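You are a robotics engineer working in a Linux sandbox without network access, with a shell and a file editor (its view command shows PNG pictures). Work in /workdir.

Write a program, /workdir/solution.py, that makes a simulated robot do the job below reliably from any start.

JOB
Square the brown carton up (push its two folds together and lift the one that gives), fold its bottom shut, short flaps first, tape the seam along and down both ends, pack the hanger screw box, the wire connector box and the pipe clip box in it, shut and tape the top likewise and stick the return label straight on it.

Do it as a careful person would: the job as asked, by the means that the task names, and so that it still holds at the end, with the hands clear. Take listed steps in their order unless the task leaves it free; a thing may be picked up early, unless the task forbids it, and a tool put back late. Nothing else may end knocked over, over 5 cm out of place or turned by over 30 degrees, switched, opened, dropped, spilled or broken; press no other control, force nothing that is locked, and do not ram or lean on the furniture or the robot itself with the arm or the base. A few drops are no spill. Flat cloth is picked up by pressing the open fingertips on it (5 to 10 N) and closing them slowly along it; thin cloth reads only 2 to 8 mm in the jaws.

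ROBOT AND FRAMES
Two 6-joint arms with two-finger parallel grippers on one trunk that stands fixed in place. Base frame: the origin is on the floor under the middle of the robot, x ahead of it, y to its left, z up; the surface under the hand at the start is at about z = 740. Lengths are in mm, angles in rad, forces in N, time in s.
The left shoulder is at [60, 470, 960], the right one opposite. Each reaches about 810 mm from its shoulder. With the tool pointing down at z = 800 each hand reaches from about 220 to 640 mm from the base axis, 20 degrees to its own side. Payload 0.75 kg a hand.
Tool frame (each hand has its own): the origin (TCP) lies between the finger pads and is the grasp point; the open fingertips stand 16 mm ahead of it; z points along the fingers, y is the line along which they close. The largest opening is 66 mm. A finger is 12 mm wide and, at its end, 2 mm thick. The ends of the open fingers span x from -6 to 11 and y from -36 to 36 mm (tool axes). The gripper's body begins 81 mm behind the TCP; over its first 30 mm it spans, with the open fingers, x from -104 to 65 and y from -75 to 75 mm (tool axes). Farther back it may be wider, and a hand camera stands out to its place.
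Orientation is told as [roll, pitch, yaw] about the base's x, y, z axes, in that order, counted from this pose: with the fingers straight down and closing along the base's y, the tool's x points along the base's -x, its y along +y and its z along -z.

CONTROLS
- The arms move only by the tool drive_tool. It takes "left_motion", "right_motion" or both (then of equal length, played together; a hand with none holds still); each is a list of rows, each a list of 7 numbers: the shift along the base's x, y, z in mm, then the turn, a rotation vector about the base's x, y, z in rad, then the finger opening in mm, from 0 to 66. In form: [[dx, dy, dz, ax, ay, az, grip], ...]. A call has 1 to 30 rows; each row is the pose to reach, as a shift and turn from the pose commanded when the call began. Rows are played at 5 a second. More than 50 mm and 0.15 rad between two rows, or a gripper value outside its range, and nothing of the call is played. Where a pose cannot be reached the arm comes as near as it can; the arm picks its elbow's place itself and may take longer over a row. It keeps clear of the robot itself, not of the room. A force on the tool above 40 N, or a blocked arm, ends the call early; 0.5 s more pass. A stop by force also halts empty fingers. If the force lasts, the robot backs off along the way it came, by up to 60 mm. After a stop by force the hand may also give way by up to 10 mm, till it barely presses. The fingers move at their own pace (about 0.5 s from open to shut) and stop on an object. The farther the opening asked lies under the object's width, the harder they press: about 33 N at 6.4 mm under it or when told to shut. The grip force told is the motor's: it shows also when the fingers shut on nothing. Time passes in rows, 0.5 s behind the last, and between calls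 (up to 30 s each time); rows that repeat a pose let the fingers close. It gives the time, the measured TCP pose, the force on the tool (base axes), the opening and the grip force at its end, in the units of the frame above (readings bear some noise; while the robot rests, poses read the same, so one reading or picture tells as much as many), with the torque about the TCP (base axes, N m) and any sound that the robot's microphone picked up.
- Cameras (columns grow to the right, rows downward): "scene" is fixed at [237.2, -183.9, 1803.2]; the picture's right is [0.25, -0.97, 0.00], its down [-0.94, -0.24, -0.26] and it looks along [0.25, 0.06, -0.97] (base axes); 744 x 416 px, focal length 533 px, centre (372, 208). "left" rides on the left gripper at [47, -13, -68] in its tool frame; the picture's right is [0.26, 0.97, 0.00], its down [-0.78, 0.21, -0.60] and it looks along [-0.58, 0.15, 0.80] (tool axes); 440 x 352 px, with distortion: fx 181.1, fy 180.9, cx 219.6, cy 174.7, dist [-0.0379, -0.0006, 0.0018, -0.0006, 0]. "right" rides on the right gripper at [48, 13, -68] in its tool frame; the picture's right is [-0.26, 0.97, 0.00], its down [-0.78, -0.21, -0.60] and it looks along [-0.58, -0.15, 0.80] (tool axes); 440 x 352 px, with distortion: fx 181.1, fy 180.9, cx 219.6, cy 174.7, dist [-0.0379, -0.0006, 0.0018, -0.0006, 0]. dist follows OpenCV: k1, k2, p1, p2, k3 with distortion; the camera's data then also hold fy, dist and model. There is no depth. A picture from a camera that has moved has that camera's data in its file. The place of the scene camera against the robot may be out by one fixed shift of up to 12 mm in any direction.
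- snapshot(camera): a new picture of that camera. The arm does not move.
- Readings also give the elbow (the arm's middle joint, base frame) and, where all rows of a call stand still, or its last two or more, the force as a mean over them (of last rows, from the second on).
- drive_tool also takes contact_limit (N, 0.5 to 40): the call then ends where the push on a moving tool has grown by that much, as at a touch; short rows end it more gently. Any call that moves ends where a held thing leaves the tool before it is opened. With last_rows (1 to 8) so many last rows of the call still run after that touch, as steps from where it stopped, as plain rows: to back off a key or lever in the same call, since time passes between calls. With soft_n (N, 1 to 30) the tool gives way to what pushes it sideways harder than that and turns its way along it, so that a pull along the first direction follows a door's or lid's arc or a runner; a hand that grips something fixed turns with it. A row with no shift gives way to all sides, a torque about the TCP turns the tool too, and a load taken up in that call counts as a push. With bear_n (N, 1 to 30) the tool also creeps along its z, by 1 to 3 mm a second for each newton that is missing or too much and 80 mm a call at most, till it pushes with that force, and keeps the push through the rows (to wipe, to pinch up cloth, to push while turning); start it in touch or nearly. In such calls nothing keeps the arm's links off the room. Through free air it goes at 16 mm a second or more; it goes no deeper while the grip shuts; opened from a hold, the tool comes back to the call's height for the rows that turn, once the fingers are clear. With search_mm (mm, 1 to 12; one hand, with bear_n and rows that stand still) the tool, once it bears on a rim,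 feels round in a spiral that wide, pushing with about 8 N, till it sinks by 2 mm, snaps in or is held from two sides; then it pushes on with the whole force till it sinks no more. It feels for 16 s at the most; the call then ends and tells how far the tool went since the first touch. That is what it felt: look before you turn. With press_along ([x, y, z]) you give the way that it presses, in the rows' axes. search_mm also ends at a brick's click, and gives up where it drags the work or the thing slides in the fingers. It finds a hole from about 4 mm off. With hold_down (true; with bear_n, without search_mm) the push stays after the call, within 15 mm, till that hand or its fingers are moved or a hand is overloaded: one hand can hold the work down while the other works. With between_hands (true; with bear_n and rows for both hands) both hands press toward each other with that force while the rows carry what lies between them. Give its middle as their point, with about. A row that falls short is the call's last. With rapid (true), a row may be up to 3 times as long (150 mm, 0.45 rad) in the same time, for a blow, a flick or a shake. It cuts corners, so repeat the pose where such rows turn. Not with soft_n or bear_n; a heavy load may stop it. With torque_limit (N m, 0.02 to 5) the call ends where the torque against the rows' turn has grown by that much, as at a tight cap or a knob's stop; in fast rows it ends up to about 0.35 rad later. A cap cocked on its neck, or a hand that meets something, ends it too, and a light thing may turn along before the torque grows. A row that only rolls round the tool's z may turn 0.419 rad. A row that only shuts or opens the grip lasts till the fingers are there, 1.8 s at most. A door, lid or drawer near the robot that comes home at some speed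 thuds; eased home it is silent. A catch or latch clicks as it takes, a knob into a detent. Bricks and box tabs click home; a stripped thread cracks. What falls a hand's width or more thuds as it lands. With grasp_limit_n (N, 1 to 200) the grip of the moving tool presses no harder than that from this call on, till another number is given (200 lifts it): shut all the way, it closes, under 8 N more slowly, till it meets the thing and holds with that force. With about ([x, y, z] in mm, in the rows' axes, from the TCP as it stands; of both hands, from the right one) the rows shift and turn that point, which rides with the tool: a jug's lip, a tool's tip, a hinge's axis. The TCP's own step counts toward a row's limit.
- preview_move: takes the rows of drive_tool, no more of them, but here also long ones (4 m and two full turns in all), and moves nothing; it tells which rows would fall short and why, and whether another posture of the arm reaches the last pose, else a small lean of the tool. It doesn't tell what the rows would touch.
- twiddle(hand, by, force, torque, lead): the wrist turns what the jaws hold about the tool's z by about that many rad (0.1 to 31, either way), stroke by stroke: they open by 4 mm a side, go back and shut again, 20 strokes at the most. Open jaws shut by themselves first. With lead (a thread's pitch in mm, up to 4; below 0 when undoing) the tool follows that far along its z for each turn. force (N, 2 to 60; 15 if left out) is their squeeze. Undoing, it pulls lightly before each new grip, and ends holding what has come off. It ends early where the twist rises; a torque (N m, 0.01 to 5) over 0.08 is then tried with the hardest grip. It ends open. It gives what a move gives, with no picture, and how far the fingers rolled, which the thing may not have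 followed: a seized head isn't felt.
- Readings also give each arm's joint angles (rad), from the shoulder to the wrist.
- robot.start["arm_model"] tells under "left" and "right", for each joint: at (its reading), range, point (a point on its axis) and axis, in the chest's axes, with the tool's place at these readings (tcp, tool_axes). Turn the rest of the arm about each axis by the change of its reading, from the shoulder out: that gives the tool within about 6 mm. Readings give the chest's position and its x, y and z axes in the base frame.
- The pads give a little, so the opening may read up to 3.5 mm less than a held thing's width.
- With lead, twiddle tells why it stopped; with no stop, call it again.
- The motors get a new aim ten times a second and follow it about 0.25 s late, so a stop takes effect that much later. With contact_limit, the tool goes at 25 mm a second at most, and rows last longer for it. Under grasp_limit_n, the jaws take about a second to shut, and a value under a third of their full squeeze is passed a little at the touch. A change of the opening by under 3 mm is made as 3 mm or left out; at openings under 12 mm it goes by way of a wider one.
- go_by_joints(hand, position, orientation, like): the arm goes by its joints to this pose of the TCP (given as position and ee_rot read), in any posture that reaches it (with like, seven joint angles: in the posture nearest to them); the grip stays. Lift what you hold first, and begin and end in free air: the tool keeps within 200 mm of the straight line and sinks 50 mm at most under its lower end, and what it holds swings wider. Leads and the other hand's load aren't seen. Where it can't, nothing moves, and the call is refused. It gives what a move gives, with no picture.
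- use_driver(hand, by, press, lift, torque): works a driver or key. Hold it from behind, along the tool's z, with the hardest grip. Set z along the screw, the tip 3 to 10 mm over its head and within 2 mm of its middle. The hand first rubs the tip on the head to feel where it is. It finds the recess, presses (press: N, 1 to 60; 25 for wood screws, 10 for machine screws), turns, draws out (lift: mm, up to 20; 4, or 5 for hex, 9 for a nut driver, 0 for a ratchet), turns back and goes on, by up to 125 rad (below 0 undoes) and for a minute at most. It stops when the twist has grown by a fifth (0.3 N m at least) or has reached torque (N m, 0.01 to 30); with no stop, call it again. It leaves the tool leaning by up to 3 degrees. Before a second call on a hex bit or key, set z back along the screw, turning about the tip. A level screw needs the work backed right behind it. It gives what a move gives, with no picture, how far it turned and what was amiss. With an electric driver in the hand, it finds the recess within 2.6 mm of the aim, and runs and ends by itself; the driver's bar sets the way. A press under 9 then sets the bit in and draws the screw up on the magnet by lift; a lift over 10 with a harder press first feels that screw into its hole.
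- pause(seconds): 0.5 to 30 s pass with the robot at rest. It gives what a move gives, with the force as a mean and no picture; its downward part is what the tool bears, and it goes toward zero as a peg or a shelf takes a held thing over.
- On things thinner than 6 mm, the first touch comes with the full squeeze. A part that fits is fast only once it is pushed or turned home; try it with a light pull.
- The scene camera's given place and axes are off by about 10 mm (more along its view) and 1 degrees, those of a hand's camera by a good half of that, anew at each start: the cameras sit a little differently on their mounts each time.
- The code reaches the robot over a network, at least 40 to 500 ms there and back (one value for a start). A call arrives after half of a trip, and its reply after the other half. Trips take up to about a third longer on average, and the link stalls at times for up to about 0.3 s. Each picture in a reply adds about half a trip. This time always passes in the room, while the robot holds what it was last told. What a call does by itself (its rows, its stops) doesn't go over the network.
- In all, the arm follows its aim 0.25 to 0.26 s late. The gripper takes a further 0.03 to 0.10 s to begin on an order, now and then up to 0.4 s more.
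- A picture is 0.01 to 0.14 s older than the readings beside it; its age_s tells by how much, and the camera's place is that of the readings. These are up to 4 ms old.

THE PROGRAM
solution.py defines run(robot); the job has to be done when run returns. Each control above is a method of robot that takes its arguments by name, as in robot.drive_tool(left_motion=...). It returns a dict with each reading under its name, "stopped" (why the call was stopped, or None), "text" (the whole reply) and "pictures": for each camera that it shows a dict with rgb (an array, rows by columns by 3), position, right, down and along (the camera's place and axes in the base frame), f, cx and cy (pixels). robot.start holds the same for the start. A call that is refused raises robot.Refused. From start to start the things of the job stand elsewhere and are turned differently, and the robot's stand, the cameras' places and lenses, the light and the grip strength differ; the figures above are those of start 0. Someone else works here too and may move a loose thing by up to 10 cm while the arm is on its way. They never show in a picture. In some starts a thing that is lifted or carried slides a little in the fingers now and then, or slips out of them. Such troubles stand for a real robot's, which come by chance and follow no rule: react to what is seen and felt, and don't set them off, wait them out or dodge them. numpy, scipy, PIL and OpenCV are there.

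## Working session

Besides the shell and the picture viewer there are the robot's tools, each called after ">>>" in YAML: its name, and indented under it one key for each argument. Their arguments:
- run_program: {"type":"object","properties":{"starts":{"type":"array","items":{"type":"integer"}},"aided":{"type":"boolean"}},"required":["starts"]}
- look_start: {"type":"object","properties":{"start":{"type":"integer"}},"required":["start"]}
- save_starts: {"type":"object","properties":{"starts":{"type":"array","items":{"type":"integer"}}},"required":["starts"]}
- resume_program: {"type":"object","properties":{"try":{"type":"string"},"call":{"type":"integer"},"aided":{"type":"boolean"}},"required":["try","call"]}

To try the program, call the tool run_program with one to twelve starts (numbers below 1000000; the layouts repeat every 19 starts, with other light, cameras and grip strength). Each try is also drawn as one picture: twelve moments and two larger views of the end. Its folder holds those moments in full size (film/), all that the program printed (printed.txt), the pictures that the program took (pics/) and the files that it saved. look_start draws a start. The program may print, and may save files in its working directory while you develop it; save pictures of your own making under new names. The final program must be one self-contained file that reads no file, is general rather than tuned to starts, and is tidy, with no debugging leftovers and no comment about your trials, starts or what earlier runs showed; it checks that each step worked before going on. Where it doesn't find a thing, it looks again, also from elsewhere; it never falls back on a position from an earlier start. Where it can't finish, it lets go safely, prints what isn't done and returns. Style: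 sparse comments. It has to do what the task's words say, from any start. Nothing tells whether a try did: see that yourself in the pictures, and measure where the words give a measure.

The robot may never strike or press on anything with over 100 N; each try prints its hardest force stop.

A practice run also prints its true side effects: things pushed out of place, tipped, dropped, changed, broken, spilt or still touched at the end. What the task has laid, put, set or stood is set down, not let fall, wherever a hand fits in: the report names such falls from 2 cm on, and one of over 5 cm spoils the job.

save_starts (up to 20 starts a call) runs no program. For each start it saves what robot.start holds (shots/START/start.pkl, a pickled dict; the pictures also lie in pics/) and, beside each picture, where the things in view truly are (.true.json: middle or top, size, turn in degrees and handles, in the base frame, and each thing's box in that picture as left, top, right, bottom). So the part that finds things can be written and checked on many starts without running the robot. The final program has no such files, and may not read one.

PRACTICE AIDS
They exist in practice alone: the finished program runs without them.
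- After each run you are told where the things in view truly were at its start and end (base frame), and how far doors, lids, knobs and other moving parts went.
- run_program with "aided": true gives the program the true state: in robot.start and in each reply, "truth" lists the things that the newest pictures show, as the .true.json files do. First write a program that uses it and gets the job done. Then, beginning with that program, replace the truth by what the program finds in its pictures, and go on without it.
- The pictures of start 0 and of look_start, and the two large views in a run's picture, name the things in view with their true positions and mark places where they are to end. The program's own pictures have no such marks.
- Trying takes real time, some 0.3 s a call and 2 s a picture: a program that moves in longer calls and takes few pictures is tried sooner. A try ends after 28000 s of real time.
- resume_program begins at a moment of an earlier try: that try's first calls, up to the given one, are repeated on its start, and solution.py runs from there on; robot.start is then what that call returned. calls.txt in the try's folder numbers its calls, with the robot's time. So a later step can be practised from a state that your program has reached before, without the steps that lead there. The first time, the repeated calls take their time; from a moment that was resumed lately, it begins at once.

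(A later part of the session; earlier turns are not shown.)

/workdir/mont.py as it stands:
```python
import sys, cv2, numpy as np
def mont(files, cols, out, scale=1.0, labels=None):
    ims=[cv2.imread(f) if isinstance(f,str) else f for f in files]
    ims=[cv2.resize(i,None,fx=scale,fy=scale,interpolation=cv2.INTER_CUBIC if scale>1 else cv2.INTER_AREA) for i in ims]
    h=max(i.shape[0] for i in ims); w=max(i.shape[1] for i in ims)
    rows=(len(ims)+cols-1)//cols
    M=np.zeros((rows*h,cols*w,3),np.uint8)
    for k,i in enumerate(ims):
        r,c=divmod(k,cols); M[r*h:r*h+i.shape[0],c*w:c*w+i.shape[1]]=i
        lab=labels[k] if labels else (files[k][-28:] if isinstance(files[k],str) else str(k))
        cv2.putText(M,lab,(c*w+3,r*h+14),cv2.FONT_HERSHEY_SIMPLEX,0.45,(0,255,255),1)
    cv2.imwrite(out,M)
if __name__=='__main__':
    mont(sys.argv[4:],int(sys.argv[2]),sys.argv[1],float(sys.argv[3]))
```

```bash
cd /workdir && sed -n 720,990p src/d_steps.py | cut -c1-220
```

```text
        R = turn(k.f, SIDE[hand] * (slope - 90)) @ aim(k.az - 90, lean)
        return within_reach(hand, k.at(SIDE[hand] * place[0], *place[1:]) - R @ self.nose, R)

    def roller(self, hand):
        p, R = self.pose(hand)
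        return self.carton.local(p + R @ self.nose) * (SIDE[hand], 1, 1)

    def lay_strip(self, hand):
        """From the middle of the seam to the hand's own end and down that wall."""
        off = np.zeros(3)

        def roll(*stations, step=8):
            self.sounds.clear()
            self.go({hand: [self.gun_pose(hand, off + (along, 0, up), slope) for along, up, slope in stations]}, step=step)
            self.gst((stations[-1], self.sounds), hand)
            self.check_load()
            return 'rip' in ' '.join(self.sounds)

        def hover(along, up, slope):
            for _ in range(3):
                self.see_held_gun(hand, 'scene')
                miss = (along, 0, up) - self.roller(hand)
                if abs(miss[1]) < 5 and norm(miss) < 10:
                    break
                off[:] = (self.carton.local(self.cmd[hand][0] + self.cmd[hand][1] @ self.nose) * (SIDE[hand], 1, 1)
                          - self.roller(hand))
                roll((along, up, slope), step=14)
            log('off', off, self.nose)

        roll((120, 160, 45), (-12, 150, 18), step=28)
        hover(-12, 100, 18)
        up = next((up for up in range(60, 5, -10) if roll((-12, up, 18))), None)
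        if up is None:
            raise Failed('the tape does not take')
        up, deepest = up - 21, up - 33
        roll((-12, up, 18))
        for along, slope in (20, 18), (52, 18), (84, 16), (114, 14):
            if not roll((along, up, slope), step=10):
                up = max(deepest, up - 6)
            off[1] -= .5 * self.roller(hand)[1]
        roll((152, up, 9), step=5)
        for along in range(135, 95, -9):
            roll((along, up, 8))
            off[1] -= .7 * self.roller(hand)[1]
            if along < 120 and self.roller(hand)[0] - along > 11:
                break
        roll((along - 3, up - 30, 8), step=5)
        roll((along - 9, up - 20, 30), (along - 21, up, 60), step=14)
        roll((190, 70, 65), (245, 140, 70), step=20)

    def pass_gun(self, giver, taker):
        """Hand the hanging gun over above the carton."""
        tips = {h: vec(270, -110, self.carton.c[2] + 105 + LEVER[h]) for h in HANDS}
        R = {'left': aim(-90, 80), 'right': aim(90, LEAN['right'] + 3)}
        back = R[taker][:, 2] * -1
        self.jaws[taker] = 66
        self.travel({giver: tip_at(tips[giver] + 30 * Z, R[giver]),
                     taker: tip_at(tips[taker] + 60 * back + SIDE[taker] * 130 * Y, R[taker])})
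        self.settle({giver: tip_at(tips[giver], R[giver])}, 5)
        self.let_hang(giver, self.held[1], *{'right'} - {giver})
        for _ in range(3):
            origin, axes = hanging_gun(giver, self.pose(giver), *self.held)
            goal = origin + (ROLLER_AT[0] - LEVER[taker]) * axes[:, 0] - (6 if taker == 'left' else 3) * back
            self.shift(taker, goal + 50 * back - self.tip(taker), step=20)
            self.settle({taker: tip_at(goal + 45 * back, R[taker])}, 2.5)
            self.shift(taker, goal - self.tip(taker), step=10)
            self.settle({taker: tip_at(goal, R[taker])}, 3)
            self.grip(taker, 0)
            self.gpose(taker)
            if 18 < self.opening(taker) < 27:
                break
            self.grip(taker, 66)
            self.shift(taker, 60 * back, step=20)
            self.see_held_gun(giver, 'right', 'scene')
        else:
            raise Failed('the tape gun could not be handed over')
        self.grip(giver, 66)
        self.load, self.held[1] = {taker: 'tape gun'}, LEVER[taker] - ROLLER_AT[0]
        self.shift(giver, -50 * R[giver][:, 2] + SIDE[giver] * 90 * Y, step=20)
        self.gpose(taker)
        self.check_load()

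    def hold_carton(self, hand):
        k = self.carton
        self.jaws[hand] = 66
        p, R = tip_at(k.at(SIDE[hand] * 85, 0, 56), aim(k.az + 90 + 90 * SIDE[hand], 45))
        self.travel({hand: (p + 80 * Z + SIDE[hand] * 30 * k.e, R)})
        self.land(hand, p + 14 * Z, R)
        self.press(hand, 12, hold_down=True)

    def let_go(self, hand):
        self.sync(hand)
        self.shift(hand, 90 * Z + SIDE[hand] * 90 * self.carton.e)

    def put_gun_back(self):
        """Set the gun's head down, lower its handle toward the robot and push it straight."""
        if 'left' in self.load:
            self.pass_gun('left', 'right')
            self.home('left')
        self.mark('back')
        gun = self.gun = self.gun_place
        self.let_hang('right', self.held[1])
        radius = ROLLER_AT[0] + self.held[1] + 4
        head = gun.at(145, 17, 29)

        def at(slope, lean):
            return within_reach('right', *tip_at(head + radius * (sin(slope) * Z - cos(slope) * gun.e), aim(gun.az, lean)))

        p, R = at(66, 55)
        self.travel({'right': [(level(p, self.cmd['right'][0][2]), aim(gun.az, 28)), (p + 90 * Z, R)]})
        self.go({'right': (p + 15 * Z, R)}, step=10)
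        self.grip('right', 0, 15, 4)
        self.go({'right': [at(52, 35), at(38, 15), at(24, 0), at(10, 0)]}, step=14)
        self.shift('right', at(0, 0)[0] - 3 * Z - self.pose('right')[0], step=6)
        for again in True, True, False:
            self.grip('right', 56)
            self.load = {}
            self.shift('right', 120 * Z)
            self.hover_over_gun()
            log('   gun off by', self.gun.c - gun.c, self.gun.az - gun.az)
            if not again or (norm(self.gun.c - gun.c) < 22 and abs(self.gun.az - gun.az) < 12):
                break
            self.grip_gun(-55)
            self.go({'right': (gun.at(-55, 17, 55), aim(gun.az, 0))}, step=10, swing=.06)
            self.settle({'right': (gun.at(-55, 17, 44), aim(gun.az, 0))}, 4)
        self.gun_lost = False

    def tape(self, bare):
        """Each hand tapes its half of the seam while the other holds the carton; the left one does so already."""
        self.take_gun()
        self.gpose('right')
        if 'right' in bare:
            self.see_standing()
            self.go({'right': self.gun_pose('right', (330, 0, 60), 75)})
            self.mark('strip1')
            self.lay_strip('right')
            self.mark('pass1')
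            self.let_go('left')
        if 'left' in bare:
            self.pass_gun('right', 'left')
            self.travel({'left': tip_at(vec(320, 220, self.carton.c[2] + 105 + LEVER['left']), aim(0, LEAN['left'])), 'right': HOME['right']})
            self.let_hang('left', self.held[1])
            self.gpose('left')
            self.mark('strip2')
            self.see_standing('front', 'back')
            if min(self.flaps.values()) < 70:
                raise Failed('the tape does not hold the flaps')
            self.hold_carton('right')
            self.lay_strip('left')
            self.mark('pass2')
            self.let_go('right')
        else:
            self.home('left')
        self.put_gun_back()
        self.home()

    # ---- the label

    def take_label(self, hand, skew, roll):
        self.jaws[hand] = 30
        p, R = label_grip(self.label, skew, roll, 40)
        self.travel({hand: [(p + 140 * Z, R), (p + 12 * Z, R)]})
        self.settle({hand: (p, R)}, 2, 3)
        label = find_label(self.view('scene'), self.on_table)
        if not label or norm(label.c - self.label.c) > 12:
            raise Failed('the label was moved')
        p, R = label_grip(label, skew, roll)
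        self.shift(hand, p - self.pose(hand)[0], step=8)
        self.settle({hand: (p, R)}, 2.5, 1)
        self.grip(hand, 0)
        p, R = self.cmd[hand]
        self.go({hand: [(p - 30 * label.e + 20 * Z, R), (p - 40 * label.e + 125 * Z, R)]}, step=12)
        return turn(Z, -label.az) @ R

    def lay_label(self, hand, grasp):
        """Lower the label's free end on the carton, where the other hand pins it, and slip the fingers out."""
        k, s, other = self.carton, SIDE[hand], HANDS[hand == 'left']
        az, off = k.az + 90 + 90 * s, np.zeros(3)
        R = turn(Z, az) @ grasp

        def tips(e, up):
            return within_reach(hand, *tip_at(k.at(s * e, LABEL_PLACE, TOP_FACE + up) - off, R))

        self.travel({hand: tips(25, 100)})
        seen = self.see_standing()
        if norm(seen.c - k.c) > 10 or abs(seen.az - k.az) > 3:
            k, az, R = seen, az + seen.az - k.az, turn(Z, seen.az - k.az) @ R
            self.go({hand: tips(25, 100)})
        self.carton = k
        for _ in range(3):
            self.settle({hand: tips(25, 78)}, 2.5)
            self.lab('hover')
            held = fit_held_label(self.view('scene'), self.tip(hand), az)
            if held is None:
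                raise Failed('the label is not in the fingers')
            off = held[1] * heading(az - 90)
            if abs(held[2]) < 2.5:
                break
            R = turn(Z, -held[2]) @ R
            self.go({hand: (self.cmd[hand][0] + tips(25, 78)[0] - self.pose(hand)[0], turn(Z, -held[2]) @ self.cmd[hand][1])})
        for e, up in (26, 45), (34, 25), (40, 10):
            self.shift(hand, tips(e, up)[0] - self.pose(hand)[0], step=8)
            self.lab(up)
        self.jaws[other] = 40
        p, Q = tip_at(k.at(-s * 5, LABEL_PLACE, TOP_FACE), aim(k.az + 90 - 90 * s, 35))
        self.travel({other: (p + 90 * Z - s * 40 * k.e, Q)})
        self.land(other, p + 14 * Z, Q)
        self.press(other, 8, hold_down=True)
        self.lab('pressed')
        self.grip(hand, 14)
        self.shift(hand, -45 * R[:, 2], step=6)
        self.lab('drawn')
        self.shift(hand, 100 * Z + s * 50 * k.e)
        self.sync(other)
        self.shift(other, 90 * Z)
        self.home()

    def dab_label(self, label):
        """Press the label on all over; wiping would drag the carton along."""
        k = self.carton
        hand = 'right' if k.c[1] < 80 else 'left'
        self.jaws[hand] = 50
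        R = aim(k.az + 90 + 90 * SIDE[hand], 30)
        spots = [tip_at(k.at(*label.at(SIDE[hand] * e)), R)[0] for e in (44, 22, 0, -22, -44)]
        self.travel({hand: (spots[0] + 70 * Z, R)})
        self.land(hand, spots[0] + 20 * Z, R)
        for p in spots:
            self.shift(hand, level(p - self.pose(hand)[0], 0), step=12)
            self.press(hand, 7, tries=3)
            self.lab('dab')
            self.sync(hand)
            self.shift(hand, 28 * Z, step=14)
        self.withdraw(**{hand: 80 * Z})

    def stick_label(self):
        k = self.see_standing()
        if not (self.label_taken and find_stuck_label(self.view('scene'), k)):
            self.see_label()
            self.home()
            _, hand, skew, roll, place = plan_label(self.label, self.obstacles(), self.edges, k)
            log(hand, skew, roll, place.c, place.az)
            if norm(level(place.c - k.c, 0)) > 15:
                self.slide(place)
            self.mark('take')
            grasp = self.take_label(hand, skew, roll)
            self.label_taken = True
            self.mark('lay')
            self.see_standing()
            self.lay_label(hand, grasp)
        k = self.see_standing()
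        label = find_stuck_label(self.view('scene'), k)
        if not label:
            raise Failed('the label is not on the carton')
        self.dab_label(label)
        label = find_stuck_label(self.view('scene'), self.see_standing())
        if not label:
            raise Failed('the label came off')
        log('label at', label.c, label.az)
        self.lab('end')
        if abs(label.az) > 8:
            print(f'The label is {abs(label.az):.0f} degrees askew.')

    def steps(self):
        return [('clear the table', self.clear_table), ('square the carton up', self.stand_up), ('shut and tape its bottom', self.seal),
                ('turn it over', self.turn_over), ('open its top', self.spread_flap),
                *[(f'pack the {name}', self.pack_box, name) for name in PACKING],
                ('shut and tape its top', self.seal), ('stick the label on', self.stick_label)]
```

```bash
cd /workdir && cat rng.sh lgs.sh tape.sh; for r in 109_start8 109_start14 109_start7; do echo "#### $r"; grep -v '^#' runs/$r/log.txt | cut -c1-170 | head -48; done
```

```text
#!/bin/bash
# rng.sh run from to
awk -v a=$2 -v b=$3 '/^#/{n=substr($1,2)+0} n>=a&&n<=b' /workdir/runs/$1/log.txt | cut -c1-${4:-130} | head -45
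#!/bin/bash
# lgs.sh n [from]: logs of the last n run folders
for r in $(ls -d /workdir/runs/* | sort -V | tail -${1:-1}); do echo $r; sed -n "/${2:-.}/,\$p" $r/log.txt | grep -v '^#' | grep -v '^ *\(File "\(cfg\|<str\|/workdir/dev\)\|[~^]\{3,\}\|try: S\)' | cut -c1-190; grep '^#.*\(!!\|{\)' $r/log.txt | grep -v "'heard'\|'pressing'" | cut -c1-180 | head -12; done
#!/bin/bash
# tape.sh RUN: compact record of all tapings
grep -E '^== (strip|check|[28] )|^   \(\(|^   tape|Trouble|^off' /workdir/runs/$1/log.txt | python3 -c "
import sys,re
for l in sys.stdin:
    m=re.match(r'\s+\(\((.*?)\), \[(.*)\]\) est \((.*?)\)',l)
    if m:
        a=m[1].replace(' ','').split(','); s=('r'*m[2].count('rip'))+('S' if 'snap' in m[2] else '')
        print(f'{a[0]},{a[1]}{s}' + ('('+m[3]+')' if '$2' else ''),end=' ')
    elif l.startswith('=='): print('\n'+re.sub(' pics.*','',l[3:]).strip()[-18:],end=': ')
    elif l.startswith('off'): print('['+' '.join('%.0f'%float(x) for x in re.findall(r'-?[\d.]+',l))+']',end=' ')
    else: print('\n  '+' '.join(l.split()),end=' ')
print()"
#### 109_start8
cwd /workdir/runs/109_start8  0
== 0 clear the table @call 0 pics 0 clock 0 real 0 cpu 0
calibrated 781 964 [63, 92, 90, 79, 34, 105, 99, 79, 74, 78, 61, 110] [-0.3 -0.6 -1.2 -0.4 -0.   0.6  0.4  0.3 -0.3 -0.   0.8  1.3 -0.6  0.7 -0.3  0.1 -0.  -0.1 -1.   0.4
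   share 0.81 [525.6  -4.1  -7. ]
   share 0.64 [373.6 171.1  79.5]
   share 0.61 [441.4  20.2  90.1]
   share 0.32 [ 383.7 -125.7   -4.3]
   share 0.39 [ 382.7 -124.6   -5.1]
   share 0.47 [ 383.9 -126.2   -4.5]
   share 0.78 [ 455.2 -770.    24.3]
  edges (326,354) carton (447,-308,744) 102 label (526,-4,815) -7 gun (533,-716,740) 24 ['(374,171)', '(441,20)', '(384,-126)']
   share 0.58 [373.  171.2  80.6]
   share 0.60 [413.1  41.1  91.1]
   share 0.57 [412.3  39.4  92. ]
   share 0.47 [ 387.3 -126.1  176.7]
   share 0.55 [368.2  -5.9  90.1]
== 1 square the carton up @call 103 pics 24 clock 197 real 259 cpu 28
  lying (448,-308,744) 102 ang 1 [2.0] err (-1,1,1)
  lying (449,-308,744) 102 ang 1 [2.0] err (-0,2,1)
DRAG ['right'] (340,-270,0) 101.6
  lying (340,-260,744) 97 ang 0 [2.0] err (-2,1,-0)
  lying (340,-260,744) 97 ang 0 [2.0] err (-2,2,0)
  lying (300,-193,744) 87 ang 75 [122.7] err (-1,33,14)
base {'left': 240, 'right': 120}
Trouble: the carton slipped from the hands.

  lying (292,-235,744) 94 ang 75 [112.0] err (-7,1,34)
base {'left': 240, 'right': 120}
Trouble: the carton slipped from the hands.

  lying (287,-273,744) 96 ang 75 [107.9] err (-8,14,45)
base {'left': 240, 'right': 120}
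Trouble: the carton slipped from the hands.

  lying (286,-317,744) 94 ang 75 [107.1] err (-7,13,47)
base {'left': 240, 'right': 120}
Trouble: the carton slipped from the hands.

  lying (293,-326,744) 86 ang 76 [108.3] err (-1,44,36)
base {'left': 240, 'right': 120}
Trouble: the carton slipped from the hands.

  lying (293,-333,744) 85 ang 75 [107.6] err (-1,42,36)
base {'left': 240, 'right': 120}
span 217.6 [array([114.8,  -0.5,   8.9]), array([-102.6,    1.9,   -1.8])]
Trouble: the carton slipped from the hands.

GAVE UP
#### 109_start14
cwd /workdir/runs/109_start14  0
== 0 clear the table @call 0 pics 0 clock 0 real 0 cpu 1
calibrated 735 1003 [84, 107, 128, 83, 7, 114, 112, 63, 80, 61, 68, 96] [ 0.   0.7 -1.1  0.3  0.2 -0.7  0.1  0.7 -0.9 -0.6  0.4  1.  -1.3 -0.5  1.8  0.2  0.9  0.1 -2.7 -0
   share 0.76 [503.4  -5.2  30.8]
   share 0.52 [347.7  93.6  86.8]
   share 0.60 [471.1 204.1  82.5]
   share 0.18 [260.3 413.1  45.3]
   share 0.05 [688.6 421.   -0.1]
   share 0.51 [362.3 -27.7   4. ]
   share 0.81 [ 384.  -665.5   -1.2]
  edges (274,400) carton (441,-266,744) 75 label (503,-5,815) 31 gun (477,-650,740) -1 ['(348,94)', '(471,204)', '(362,-28)']
   share 0.59 [348.5  91.5  86.8]
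   share 0.56 [367.  -29.6   4.1]
   share 0.26 [550.1  -2.2 107.3]
   share 0.57 [458.6 326.6  -0.1]
   share 0.60 [471.2 204.2  82.4]
   share 0.18 [254.2 431.3  44.2]
   share 0.03 [247.  122.6 158.5]
   share 0.44 [418.5 -86.6   1.7]
   share 0.39 [423.6 -85.8  -0.4]
   share 0.17 [408.6 405.7  79.1]
   share 0.16 [253.  434.5  32.4]
   share 0.46 [423.8 -87.2   0. ]
   share 0.47 [420.5 -87.7  -0.1]
== 1 square the carton up @call 94 pics 30 clock 177 real 238 cpu 40
  lying (440,-266,744) 75 ang 2 [2.0] err (-10,-4,-1)
  lying (440,-266,744) 75 ang 2 [2.0] err (-10,-4,-1)
DRAG ['right'] (330,-160,0) 75.0
  lying (335,-160,744) 74 ang 1 [2.0] err (-7,-3,1)
  lying (335,-160,744) 74 ang 0 [2.0] err (-7,-2,1)
DRAG ['left', 'right'] (330,-160,0) 105
  lying (320,-153,744) 104 ang 0 [2.0] err (-7,-3,-1)
  lying (320,-153,744) 104 ang 0 [2.0] err (-7,-3,-1)
  lying (329,-142,744) 98 ang 90 [99.7] err ?
base {'left': 255, 'right': 120}
span 245.0 [array([117.9,   6.1,   0.3]), array([-127.1,   10.4,   -3. ])]
  standing (360,-160,875) 95 moved (0,0) err (-17,-2,-5) l0/6 r0/-0 f0 b0/-1 [84.5]
Trouble: the carton is not where it stood.

  standing (360,-160,875) 95 moved (0,0) err (2,-12,-6) l0/6 r0/0 f0/0 b0/-1 [84.7]
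Trouble: the carton is not where it stood.

  standing (360,-160,875) 95 moved (0,0) err (2,-12,-6) l0/6 r0/0 f0/0 b0/-1 [84.7]
Trouble: the carton is not where it stood.

  standing (360,-160,875) 95 moved (0,0) err (2,-12,-6) l0/6 r0/0 f0/0 b0/-1 [84.7]
Trouble: the carton is not where it stood.

#### 109_start7
cwd /workdir/runs/109_start7  0
== 0 clear the table @call 0 pics 0 clock 0 real 0 cpu 0
calibrated 904 1107 [77, 117, 72, 106, 51, 81, 82, 68, 72, 121, 135, 125] [ 0.3 -0.2  0.1  0.  -0.3  0.8  1.1  0.3 -0.8 -0.9  1.1 -0.8  0.8 -0.7 -0.4  0.5  1.1  0.   1.6 
   share 0.78 [ 553.6 -149.9  -16.7]
   share 0.64 [315.4 -35.2 162.8]
   share 0.60 [471.   52.  142.7]
   share 0.21 [207.8 256.4  -0. ]
   share 0.15 [180.5 -55.6 140.3]
   share 0.26 [ 306.9 -211.6  156.1]
   share 0.31 [ 308.5 -215.7  150.6]
   share 0.37 [ 306.6 -213.1  151.1]
   share 0.25 [210.3 310.9 100.4]
   share 0.18 [ 689.9 -178.7   78.9]
   share 0.19 [414.6 272.9  90.3]
   share 0.02 [ 684.  -140.9  169.1]
   share 0.77 [ 435.7 -808.5   16.9]
  edges (226,252) carton (485,-388,744) 108 label (554,-150,815) -17 gun (520,-765,740) 17 ['(315,-35)', '(471,52)', '(307,-213)']
   share 0.61 [471.7  52.9 142.3]
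   share 0.57 [314.5 -34.3 162.6]
Trouble: an arm was stopped on its way.

   share 0.78 [ 554.  -150.4  -16.9]
   share 0.67 [361.3 210.4  -1.6]
   share 0.65 [479.6 210.9 179.9]
   share 0.32 [ 307.3 -215.9  153.1]
   share 0.33 [ 308.1 -215.9  151. ]
   share 0.27 [ 311.8 -217.4  150.8]
   share 0.24 [ 307.8 -209.   144.8]
   share 0.04 [301.9  15.9 170.2]
   share 0.18 [ 690.5 -178.1   79. ]
   share 0.14 [ 682.  -291.3   90.8]
   share 0.03 [435.7  90.2 100.1]
   share 0.76 [ 436.8 -807.9   16.5]
  edges (226,198) carton (485,-388,744) 108 label (554,-150,815) -17 gun (521,-765,740) 17 ['(361,210)', '(480,211)', '(308,-216)']
   share 0.46 [ 310.7 -218.6  152.8]
   share 0.50 [ 367.  -232.3  152.1]
   share 0.45 [ 367.5 -232.2  151.6]
   share 0.51 [266.3   3.1  89.4]
== 1 square the carton up @call 158 pics 42 clock 291 real 387 cpu 58
  lying (485,-388,744) 109 ang 2 [2.0] err (-6,-1,1)
  lying (484,-387,744) 108 ang 2 [2.0] err (-6,0,0)
DRAG ['right'] (335,-290,0) 108.5
  lying (335,-293,744) 109 ang 1 [2.0] err (-5,-2,-0)
  lying (335,-293,744) 109 ang 1 [2.0] err (-4,-2,-0)
DRAG ['right'] (335,-280,0) 108.8
  lying (338,-282,744) 106 ang 0 [2.0] err (-5,-3,0)
  lying (339,-283,744) 106 ang 1 [2.0] err (-5,-3,-0)
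DRAG ['right'] (335,-280,0) 106.1
```

```bash
cd /workdir && cat t2.py t3.py tl.py; ls runs/109_start8 runs/109_start8/p | head -70; ./rng.sh 109_start8 103 150 150
```

```text
from tl import *
import sys
out=[];lab=[]
for a in sys.argv[1:]:
    d=load(a); v=cview(d); out.append(v.rgb[...,::-1]); lab.append(a)
mont(out,2,'v/a.png',1,lab)
from tl import *
import sys
out=[];lab=[]
for a in sys.argv[1:]:
    d=load(a); v=cview(d); c,az=d['carton']; z=v.facing(c,480,1.3); out.append(z.rgb[...,::-1]); lab.append(a)
mont(out,4,'v/a.png',1,lab)
"""Test data loader."""
import cv2,numpy as np,pickle,glob,os,json
from mont import mont
np.set_printoptions(precision=1,suppress=True,linewidth=200)
def load(f):
    if not f.endswith('.pkl'): f=glob.glob('/workdir/runs/'+f.split('/')[0]+'/p/'+f.split('/')[1]+'*.pkl')[0]
    d=pickle.load(open(f,'rb')); d['pic']['rgb']=cv2.imread(f[:-4]+'.png')[...,::-1].copy(); d['file']=f
    d['T']={t['name'].replace('brown carton ',''):t for t in d['truth'] or []}; d['cam']=f[:-4].split('_')[-1]
    return d
def proj(pic,p):
    d=(np.asarray(p,float)-pic['position'])@np.array([pic['right'],pic['down'],pic['along']]).T
    return d[...,:2]/d[...,2:]*pic['f']+(pic['cx'],pic['cy'])
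def crop(im,c,r,s):
    cx,cy=int(c[0]),int(c[1]); i=cv2.copyMakeBorder(im,400,400,400,400,0)
    return cv2.resize(i[cy+400-r:cy+400+r,cx+400-r:cx+400+r],None,fx=s,fy=s,interpolation=cv2.INTER_CUBIC)

if os.path.exists('/workdir/v/a.png'): os.remove('/workdir/v/a.png')
import dev,time
S=dev.load()
def true_standing(d,guess):
    T=d['T']; cs=[]
    for n,t in T.items():
        if n.endswith('flap') and 'axis' in t and abs(t['axis'][2])<.2:
            pv=np.array(t['pivot'],float); a=S.azimuth(t['axis']); long=n.split()[0] in('front','back')
            if long:
                az=S.wrap(a-90,180)+90; f=S.heading(az-90); cs.append((pv-np.sign((pv-guess.c)@f)*87*f,az))
    if not cs: return None,{}
    k=S.Thing(np.mean([c for c,_ in cs],0),np.mean([a for _,a in cs])); ang={}
    up='bottom' if guess.c[2]>850 else 'top'
    for n in ('left','right','front','back'):
        m=f'{n} {up} flap'
        if m in T:
            q=k.local(np.array(T[m]['pivot'])); ang[('left' if q[0]>0 else 'right') if n in('left','right') else ('back' if q[1]>0 else 'front')]=T[m]['now']
    return k,ang
def overlay(v,faces,s=1):
    im=v.rgb[...,::-1].copy(); c=v.paint(faces); im[c>=S.EDGES]=(0,0,255); return im
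def grey(a,lo=-1,hi=1): return cv2.applyColorMap(np.clip((a-lo)/(hi-lo)*255,0,255).astype(np.uint8),cv2.COLORMAP_TURBO)
def calib(run):
    r=int(run.split('start')[1].split('/')[0]); return pickle.load(open(f'/workdir/v/c_{r}.pkl','rb')) if os.path.exists(f'/workdir/v/c_{r}.pkl') else (np.zeros(6),{h:np.zeros(12) for h in S.HANDS})
def cview(d):
    """calibrated view of a saved picture"""
    if 'view' in d: return S.View(d['pic']['rgb'] if 'dist' not in d['pic'] else S.View.of(d['pic']).rgb,*d['view'])
    cam,err=calib(d['file']); v=S.View.of(d['pic']); h=d['cam']
    if h=='scene': return v.moved(cam[:3],cam[3:])
    return v.carried(d['pose'][h],S.offset_pose(h,d['pose'][h],err[h][:6]),err[h][6:])
def top(v,k,z,w,h,g=.5):
    e,f=np.meshgrid(np.arange(-w/2,w/2,g),np.arange(-h/2,h/2,g))
    return v.sample(v.rgb,S.level(k.c,z)+e[...,None]*k.e+f[...,None]*k.f)
runs/109_start8:
calls.txt
film
film.png
log.txt
p
pics
printed.txt
solution.py
st_0_0.0_285_383.pkl
st_103_196.9_296_296.pkl
st_223_434.5_291_292.pkl
times.txt

runs/109_start8/p:
0002_scene.pkl
0002_scene.png
0003_left.pkl
0003_left.png
0004_right.pkl
0004_right.png
0006_left.pkl
0006_left.png
0007_right.pkl
0007_right.png
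0009_left.pkl
0009_left.png
0010_right.pkl
0010_right.png
0012_left.pkl
0012_left.png
0013_right.pkl
0013_right.png
0015_left.pkl
0015_left.png
0016_right.pkl
0016_right.png
0018_left.pkl
0018_left.png
0019_right.pkl
0019_right.png
0021_scene.pkl
0021_scene.png
0022_scene.pkl
0022_scene.png
0023_scene.pkl
0023_scene.png
0025_right.pkl
0025_right.png
0028_left.pkl
0028_left.png
0031_right.pkl
0031_right.png
0034_left.pkl
0034_left.png
0056_scene.pkl
0056_scene.png
0058_left.pkl
0058_left.png
0074_right.pkl
0074_right.png
0088_left.pkl
0088_left.png
0104_scene.pkl
0104_scene.png
0106_scene.pkl
0106_scene.png
0114_scene.pkl
0114_scene.png
0118_scene.pkl
#103 L(291,469,1084) lag(1,4,5) F(2,-0,-4) g66
== 1 square the carton up @call 103 pics 24 clock 197 real 259 cpu 28
  lying (448,-308,744) 102 ang 1 [2.0] err (-1,1,1)
#105 R(452,-320,787) lag(-1,11,-3) F(1,0,3) g66
  lying (449,-308,744) 102 ang 1 [2.0] err (-0,2,1)
#107 R(453,-320,770) lag(-1,1,13) F(-2,-0,12) g66 bear5
#108 R(453,-320,770) lag(-1,1,-0) F(-2,-1,10) g66 bear5
#109 R(356,-291,770) lag(-12,11,0) F(-6,-11,25) g66 bear10
#110 R(345,-274,770) lag(-11,2,-0) F(7,-1,9) g66 bear8
DRAG ['right'] (340,-270,0) 101.6
#111 R(329,-277,876) lag(19,-1,14) F(0,0,-8) g66
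#112 R(280,-469,1080) lag(10,-9,8) F(1,1,-6) g66
  lying (340,-260,744) 97 ang 0 [2.0] err (-2,1,-0)
#115 L(318,-106,775) lag(1,-2,9) F(-2,2,4) g0 R(376,-580,780) lag(-6,6,-2) F(1,0,5) g66
#116 L(322,-105,763) lag(4,-5,9) F(-4,5,5) g0 R(378,-580,767) lag(3,-1,2) F(1,0,4) g66
#117 L(324,-107,766) lag(1,-6,10) F(-4,6,6) g0 R(377,-579,766) lag(4,-3,2) F(-3,3,4) g66
  lying (340,-260,744) 97 ang 0 [2.0] err (-2,2,0)
#119 L(321,-111,745) lag(4,-2,31) F(-6,10,12) g0 bear6
#120 L(321,-112,744) lag(4,-2,1) F(-5,10,11) g0 bear6
#121 R(376,-579,758) lag(6,-3,11) F(-8,5,10) g66 bear3
#122 R(376,-579,757) lag(6,-3,0) F(-8,5,8) g66 bear3
#123 R(371,-541,758) lag(3,19,4) F(8,-16,1) g66 bear1
#124 R(371,-541,758) lag(3,19,-0) F(4,-14,0) g66 bear10
#125 R(371,-540,774) lag(5,-0,4) F(8,-14,-7) g66 bear10
#126 R(371,-539,794) lag(5,-1,4) F(8,-12,-5) g66 bear10
#127 R(371,-536,815) lag(6,-2,3) F(7,-12,-5) g66 bear10
#128 R(366,-510,851) lag(4,-6,4) F(8,-8,-5) g66 bear7
#129 R(363,-481,883) lag(3,-1,1) F(7,-11,2) g66 bear7
#130 R(361,-445,908) lag(1,-1,0) F(7,-11,11) g66 bear7
#131 R(356,-398,925) lag(1,-8,-1) F(6,-4,10) g66 bear7
#132 R(350,-355,928) lag(2,-8,1) F(-0,-3,8) g66 bear7
#133 R(350,-354,928) lag(0,-9,0) F(-1,-5,20) g65 bear14
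#134 L(313,-40,809) lag(-1,-2,14) F(4,-8,-8) g0
#135 L(295,-131,970) lag(-8,-6,12) F(-8,17,-4) g66
#136 L(296,-131,972) lag(-5,2,9) F(-7,15,-4) g66
#137 L(298,-137,948) lag(-6,-1,7) F(-7,16,-2) g66
#138 L(297,-140,947) lag(-6,-0,5) F(-3,7,0) g66
#139 L(297,-142,932) lag(-7,2,20) F(4,-8,15) g66 bear14
#140 L(297,-143,932) lag(-7,3,0) F(1,-3,16) g66 bear14
#141 R(352,-419,971) lag(7,-1,15) F(-0,1,-5) g66
#142 L(292,-108,924) lag(-0,2,3) F(1,-4,20) g66 bear18
#143 L(286,-65,879) lag(2,-7,32) F(7,-14,0) g66 bear14
#144 L(280,-39,846) lag(4,-7,17) F(7,-13,-4) g66 bear10
#145 L(277,-20,821) lag(5,-8,9) F(5,-12,-4) g66 bear9
#146 L(279,-23,785) lag(3,-6,35) F(1,-1,4) g66 bear12
```

```bash
cd /workdir && ./rng.sh 109_start8 146 175 150; ls runs/109_start8/p/*scene.png | sed 's/.*\///' | tr '\n' ' '; python3 t2.py 109_start8/0104 109_start8/0118 109_start8/015 109_start8/016
```

```text
#146 L(279,-23,785) lag(3,-6,35) F(1,-1,4) g66 bear12
#147 L(280,-25,776) lag(1,-3,9) F(-3,6,14) g66 bear12
#149 L(281,-39,793) lag(2,-9,12) F(-5,10,2) g66 bear3
#150 L(284,-62,806) lag(1,-10,3) F(-6,10,2) g66 bear1
#151 L(286,-85,886) lag(0,-2,20) F(2,-2,-6) g66 R(352,-419,1011) lag(2,-1,3) F(1,1,-6) g66
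#152 L(293,462,1094) lag(3,12,-8) F(7,-2,3) g66 R(292,-470,1089) lag(-0,-1,5) F(2,0,-4) g66
  lying (300,-193,744) 87 ang 75 [122.7] err (-1,33,14)
base {'left': 240, 'right': 120}
#156 L(308,-41,867) lag(-6,-4,5) F(-4,5,5) g60 R(290,-394,877) lag(-17,12,-3) F(2,-1,3) g60
#157 L(307,-46,838) lag(0,-4,9) F(-4,5,6) g60 R(288,-389,847) lag(2,-1,1) F(-4,2,6) g60
#158 L(306,-49,842) lag(2,-5,15) F(-2,4,2) g60 R(289,-389,845) lag(3,-1,2) F(-4,2,4) g60
#159 L(305,-50,842) lag(5,-5,19) F(-2,2,-3) g60 R(289,-389,846) lag(3,-2,3) F(-2,3,-0) g60
#160 L(306,-71,854) lag(3,-4,8) F(-4,7,6) g60 R(293,-372,846) lag(-0,1,2) F(4,-3,-5) g60
#161 L(306,-101,853) lag(2,26,9) F(-6,13,7) g60 R(299,-342,847) lag(-6,-29,2) F(4,-5,-6) g60 bear10
Trouble: the carton slipped from the hands.

#162 L(306,-85,997) lag(3,8,13) F(6,-9,-6) g60 R(292,-361,1007) lag(10,-5,-4) F(-1,1,-6) g60
#163 L(292,461,1093) lag(3,8,2) F(7,-0,2) g60 R(285,-466,1087) lag(18,-16,13) F(1,-0,-2) g60
  lying (292,-235,744) 94 ang 75 [112.0] err (-7,1,34)
base {'left': 240, 'right': 120}
#167 L(283,-82,868) lag(-8,-5,4) F(-3,6,6) g60 R(304,-439,876) lag(-14,14,-3) F(2,-2,2) g60
#168 L(283,-87,839) lag(-1,-5,8) F(-3,7,6) g60 R(301,-431,847) lag(3,-0,1) F(-4,1,6) g60
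#169 L(282,-92,844) lag(-0,-5,11) F(-3,6,5) g60 R(304,-431,845) lag(4,-1,2) F(-4,1,4) g60
#170 L(283,-113,847) lag(1,-4,8) F(-4,8,5) g60 R(307,-413,844) lag(-1,1,3) F(4,-2,-2) g60
#171 L(284,-145,845) lag(-1,28,10) F(-4,9,6) g60 R(306,-380,843) lag(1,-32,5) F(4,-3,-8) g60 bear10
Trouble: the carton slipped from the hands.

#172 L(281,-127,996) lag(3,7,14) F(4,-10,-6) g60 R(306,-402,1007) lag(6,-2,-2) F(-0,1,-7) g60
#173 L(292,466,1096) lag(4,3,-1) F(6,-1,3) g60 R(290,-469,1090) lag(12,-12,9) F(4,-0,3) g60
  lying (287,-273,744) 96 ang 75 [107.9] err (-8,14,45)
base {'left': 240, 'right': 120}
0002_scene.png 0021_scene.png 0022_scene.png 0023_scene.png 0056_scene.png 0104_scene.png 0106_scene.png 0114_scene.png 0118_scene.png 0155_scene.png 0166_scene.png 0176_scene.png 0186_scene.png 0197_scene.png 0209_scene.png 
```

View /workdir/v/a.png

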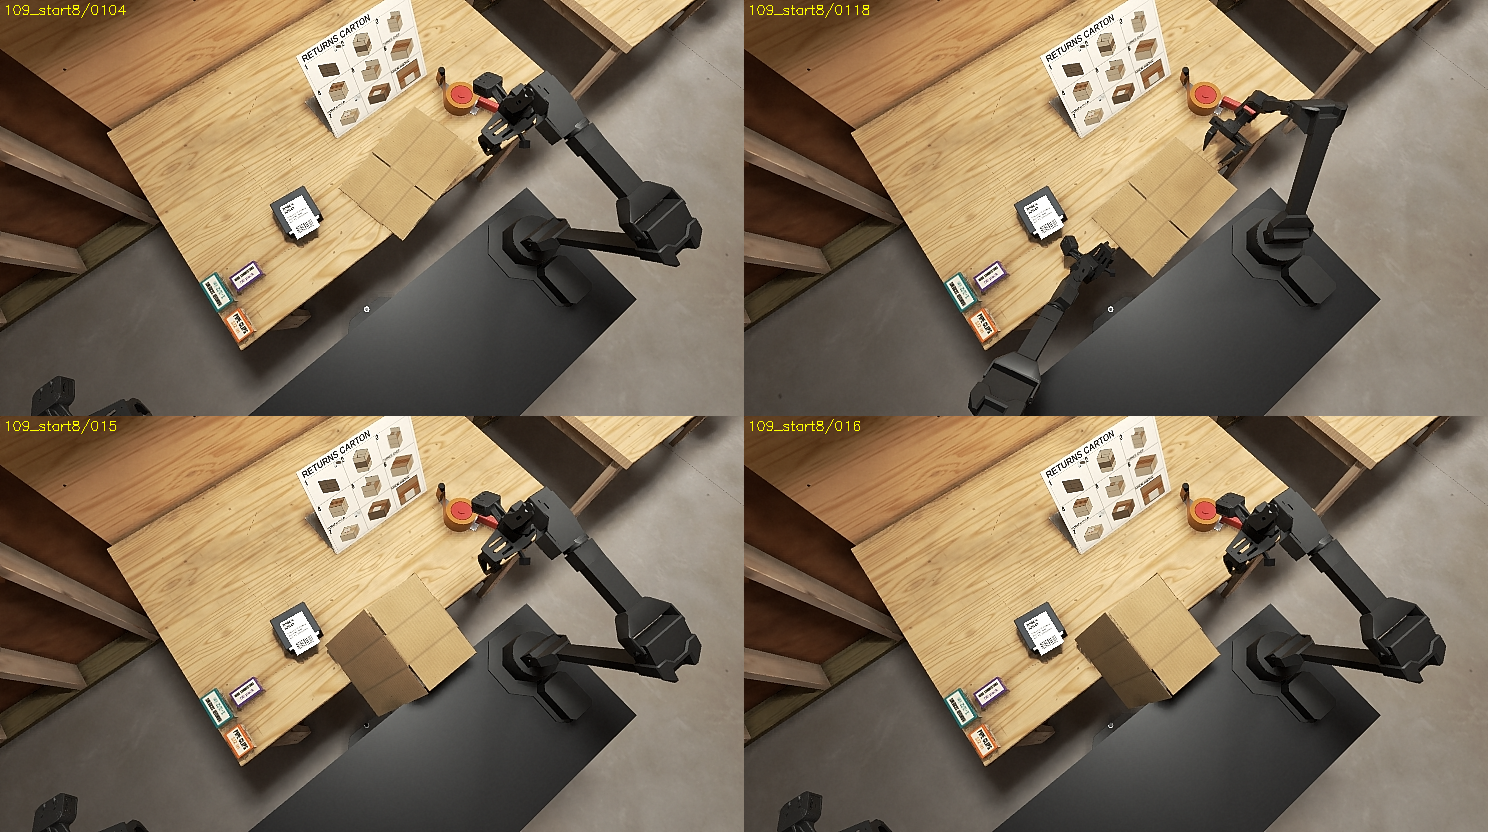

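```bash
cd /workdir && grep -v '^#' runs/109_start7/log.txt | sed -n 48,100p | cut -c1-150; ls runs/109_start14/p/*scene.png | sed 's/.*\///' | tr '\n' ' '; ./rng.sh 109_start14 150 190 150
```

```text
DRAG ['right'] (335,-280,0) 106.1
  lying (333,-282,744) 108 ang 0 [2.0] err (-4,-2,-0)
  lying (334,-282,744) 108 ang 0 [2.0] err (-4,-3,-0)
DRAG ['right'] (335,-280,0) 107.8
  lying (335,-281,744) 107 ang 0 [2.0] err (-5,-2,0)
  lying (335,-281,744) 107 ang 1 [2.0] err (-5,-2,0)
  lying (382,-305,744) 104 ang 69 [69.3] err (-4,-1,-1)
  lying (383,-306,744) 104 ang 69 [69.3] err (-3,-2,-1)
  lying (377,-290,744) 106 ang 68 [69.3] err (-5,-0,-0)
  lying (378,-290,744) 105 ang 69 [69.3] err (-4,0,-1)
Trouble: the carton would not square up.

  lying (382,-293,744) 108 ang 68 [69.3] err (-6,-0,-0)
  lying (383,-294,744) 107 ang 68 [69.3] err (-5,-1,-1)
  lying (389,-309,744) 108 ang 68 [69.3] err (-5,-1,-0)
  lying (390,-309,744) 107 ang 69 [69.3] err (-4,-1,-1)
  lying (384,-294,744) 108 ang 68 [69.3] err (-5,-0,0)
  lying (383,-294,744) 108 ang 68 [69.3] err (-5,-0,0)
  lying (382,-289,744) 110 ang 68 [69.3] err (-5,-0,-0)
  lying (382,-290,744) 110 ang 67 [69.3] err (-4,-1,-0)
  lying (389,-311,744) 109 ang 69 [69.3] err (-4,-1,-1)
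  lying (389,-311,744) 109 ang 69 [69.3] err (-5,-1,-1)
  lying (389,-309,744) 109 ang 68 [69.3] err (-4,-1,-1)
  lying (389,-309,744) 109 ang 69 [69.3] err (-4,0,-1)
  lying (382,-291,744) 110 ang 68 [69.3] err (-5,-1,-0)
  lying (382,-292,744) 110 ang 68 [69.3] err (-5,-1,-0)
Trouble: the carton would not square up.

  lying (391,-309,744) 111 ang 69 [69.3] err (-4,-1,-0)
  lying (391,-309,744) 110 ang 69 [69.3] err (-4,-1,-1)
  lying (384,-296,744) 111 ang 68 [69.3] err (-5,-0,1)
  lying (384,-296,744) 110 ang 68 [69.3] err (-5,-0,0)
  lying (386,-303,744) 110 ang 68 [69.3] err (-6,-0,-1)
  lying (387,-303,744) 110 ang 69 [69.3] err (-5,-1,-1)
  lying (380,-288,744) 111 ang 68 [69.3] err (-6,-1,-0)
  lying (381,-289,744) 111 ang 68 [69.3] err (-5,-1,-0)
  lying (382,-293,744) 112 ang 68 [69.3] err (-5,-0,-0)
  lying (382,-293,744) 112 ang 68 [69.3] err (-4,-0,-0)
  lying (392,-309,744) 113 ang 69 [69.3] err (-4,-1,-0)
  lying (391,-309,744) 113 ang 68 [69.3] err (-5,-1,-0)
  lying (386,-296,744) 114 ang 68 [69.3] err (-5,-1,-0)
  lying (386,-296,744) 114 ang 67 [69.3] err (-5,-1,0)
Trouble: the carton would not square up.

  lying (379,-282,744) 114 ang 68 [69.3] err (-6,-2,-1)
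  lying (379,-281,744) 114 ang 69 [69.3] err (-6,-1,-1)
  lying (377,-288,744) 114 ang 68 [69.3] err (-6,-1,-1)
  lying (377,-288,744) 114 ang 68 [69.3] err (-5,-1,-1)
  lying (379,-295,744) 114 ang 68 [69.3] err (-5,-2,-1)
  lying (379,-295,744) 114 ang 69 [69.3] err (-6,-2,-1)
  lying (372,-277,744) 116 ang 68 [69.3] err (-6,-1,-0)
  lying (372,-276,744) 116 ang 68 [69.3] err (-6,-1,-0)
  lying (362,-262,744) 116 ang 68 [69.3] err (-6,-0,-0)
0002_scene.png 0021_scene.png 0022_scene.png 0023_scene.png 0059_scene.png 0095_scene.png 0097_scene.png 0105_scene.png 0107_scene.png 0118_scene.png 0122_scene.png 0158_scene.png 0169_scene.png 0174_scene.png 0179_scene.png 0184_scene.png 0189_scene.png 0194_scene.png #150 L(294,-11,875) lag(-8,2,1) F(6,-7,14) g66 bear12
#152 L(288,-17,881) lag(3,-10,22) F(-5,10,0) g66 bear3
#153 L(295,-39,896) lag(1,-11,2) F(-5,12,1) g66 bear1
#154 L(301,-65,992) lag(1,2,4) F(-7,15,-5) g66 R(358,-303,1006) lag(-1,-0,6) F(0,1,-7) g66
#155 L(292,464,1093) lag(-5,9,-6) F(6,-1,5) g66 R(297,-468,1095) lag(-3,-8,1) F(8,0,3) g66
  lying (329,-142,744) 98 ang 90 [99.7] err ?
base {'left': 255, 'right': 120}
#159 L(303,36,867) lag(-4,-8,8) F(-4,5,6) g60 R(349,-314,878) lag(-26,15,-15) F(-2,0,5) g60
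#160 L(304,31,839) lag(3,-3,8) F(-3,5,7) g60 R(347,-309,848) lag(3,-0,-0) F(-5,-1,6) g60
#161 L(305,28,843) lag(4,-4,12) F(-5,4,1) g60 R(351,-309,845) lag(4,-0,1) F(-6,-0,6) g60
#162 L(310,8,848) lag(2,-3,6) F(-4,5,5) g60 R(352,-291,844) lag(-1,1,2) F(4,-2,2) g60
#163 L(317,-7,847) lag(-5,12,7) F(-8,19,10) g59 R(357,-281,844) lag(-4,-8,2) F(6,-12,-1) g60 bear10
#164 L(317,-7,847) lag(-5,12,7) F(-8,18,10) g59 R(357,-281,844) lag(-5,-8,2) F(4,-12,-0) g60 bear10
span 245.0 [array([117.9,   6.1,   0.3]), array([-127.1,   10.4,   -3. ])]
#165 L(321,-8,851) lag(-11,6,20) F(3,5,-13) g60 R(360,-281,864) lag(-12,1,8) F(9,-11,-10) g60 bear10
#166 L(346,-16,944) lag(-22,6,15) F(2,13,-4) g60 R(369,-292,953) lag(-11,4,4) F(5,-15,-6) g60 bear10
#167 L(366,-32,893) lag(-1,13,1) F(-12,20,9) g61 R(403,-305,893) lag(-14,9,1) F(-4,-15,6) g60 bear10
#168 L(373,-18,874) lag(-9,10,-4) F(-8,14,10) g60 R(402,-293,871) lag(-14,6,-2) F(-4,-11,11) g60 bear8
  standing (360,-160,875) 95 moved (0,0) err (-17,-2,-5) l0/6 r0/-0 f0 b0/-1 [84.5]
Trouble: the carton is not where it stood.

#170 L(366,-4,993) lag(6,11,16) F(6,-5,-6) g60 R(393,-298,996) lag(17,-20,11) F(-1,1,-6) g60
#171 L(289,460,1091) lag(6,14,3) F(6,-1,4) g60 R(279,-450,1083) lag(33,-39,26) F(7,1,5) g60
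  standing (360,-160,875) 95 moved (0,0) err (2,-12,-6) l0/6 r0/0 f0/0 b0/-1 [84.7]
Trouble: the carton is not where it stood.

#175 L(289,465,1090) lag(0,1,0) F(-1,-1,1) g60 R(279,-465,1086) lag(-0,0,-0) F(-6,-0,-6) g60
#176 L(291,469,1088) lag(-1,1,2) F(6,0,5) g60 R(289,-470,1091) lag(2,1,1) F(-6,-0,-4) g60
  standing (360,-160,875) 95 moved (0,0) err (2,-12,-6) l0/6 r0/0 f0/0 b0/-1 [84.7]
Trouble: the carton is not where it stood.

#180 L(289,465,1087) lag(0,1,0) F(-5,-1,-5) g60 R(281,-464,1090) lag(1,-1,0) F(0,0,3) g60
#181 L(290,469,1087) lag(-0,1,3) F(0,-1,-3) g60 R(289,-471,1089) lag(1,1,3) F(5,-0,6) g60
  standing (360,-160,875) 95 moved (0,0) err (2,-12,-6) l0/6 r0/0 f0/0 b0/-1 [84.7]
Trouble: the carton is not where it stood.

#185 L(289,466,1088) lag(0,1,-0) F(-3,-1,-3) g60 R(280,-464,1089) lag(1,-1,-0) F(-0,0,0) g60
#186 L(291,468,1088) lag(-1,2,2) F(3,0,-0) g60 R(288,-469,1088) lag(3,0,4) F(3,-0,1) g60
  standing (360,-160,875) 95 moved (0,0) err (2,-12,-6) l0/6 r0/0 f0/0 b0/-1 [84.7]
Trouble: the carton is not where it stood.

#190 L(289,465,1087) lag(0,1,1) F(-4,-0,-2) g60 R(280,-465,1088) lag(1,-0,0) F(-3,1,-3) g60
```

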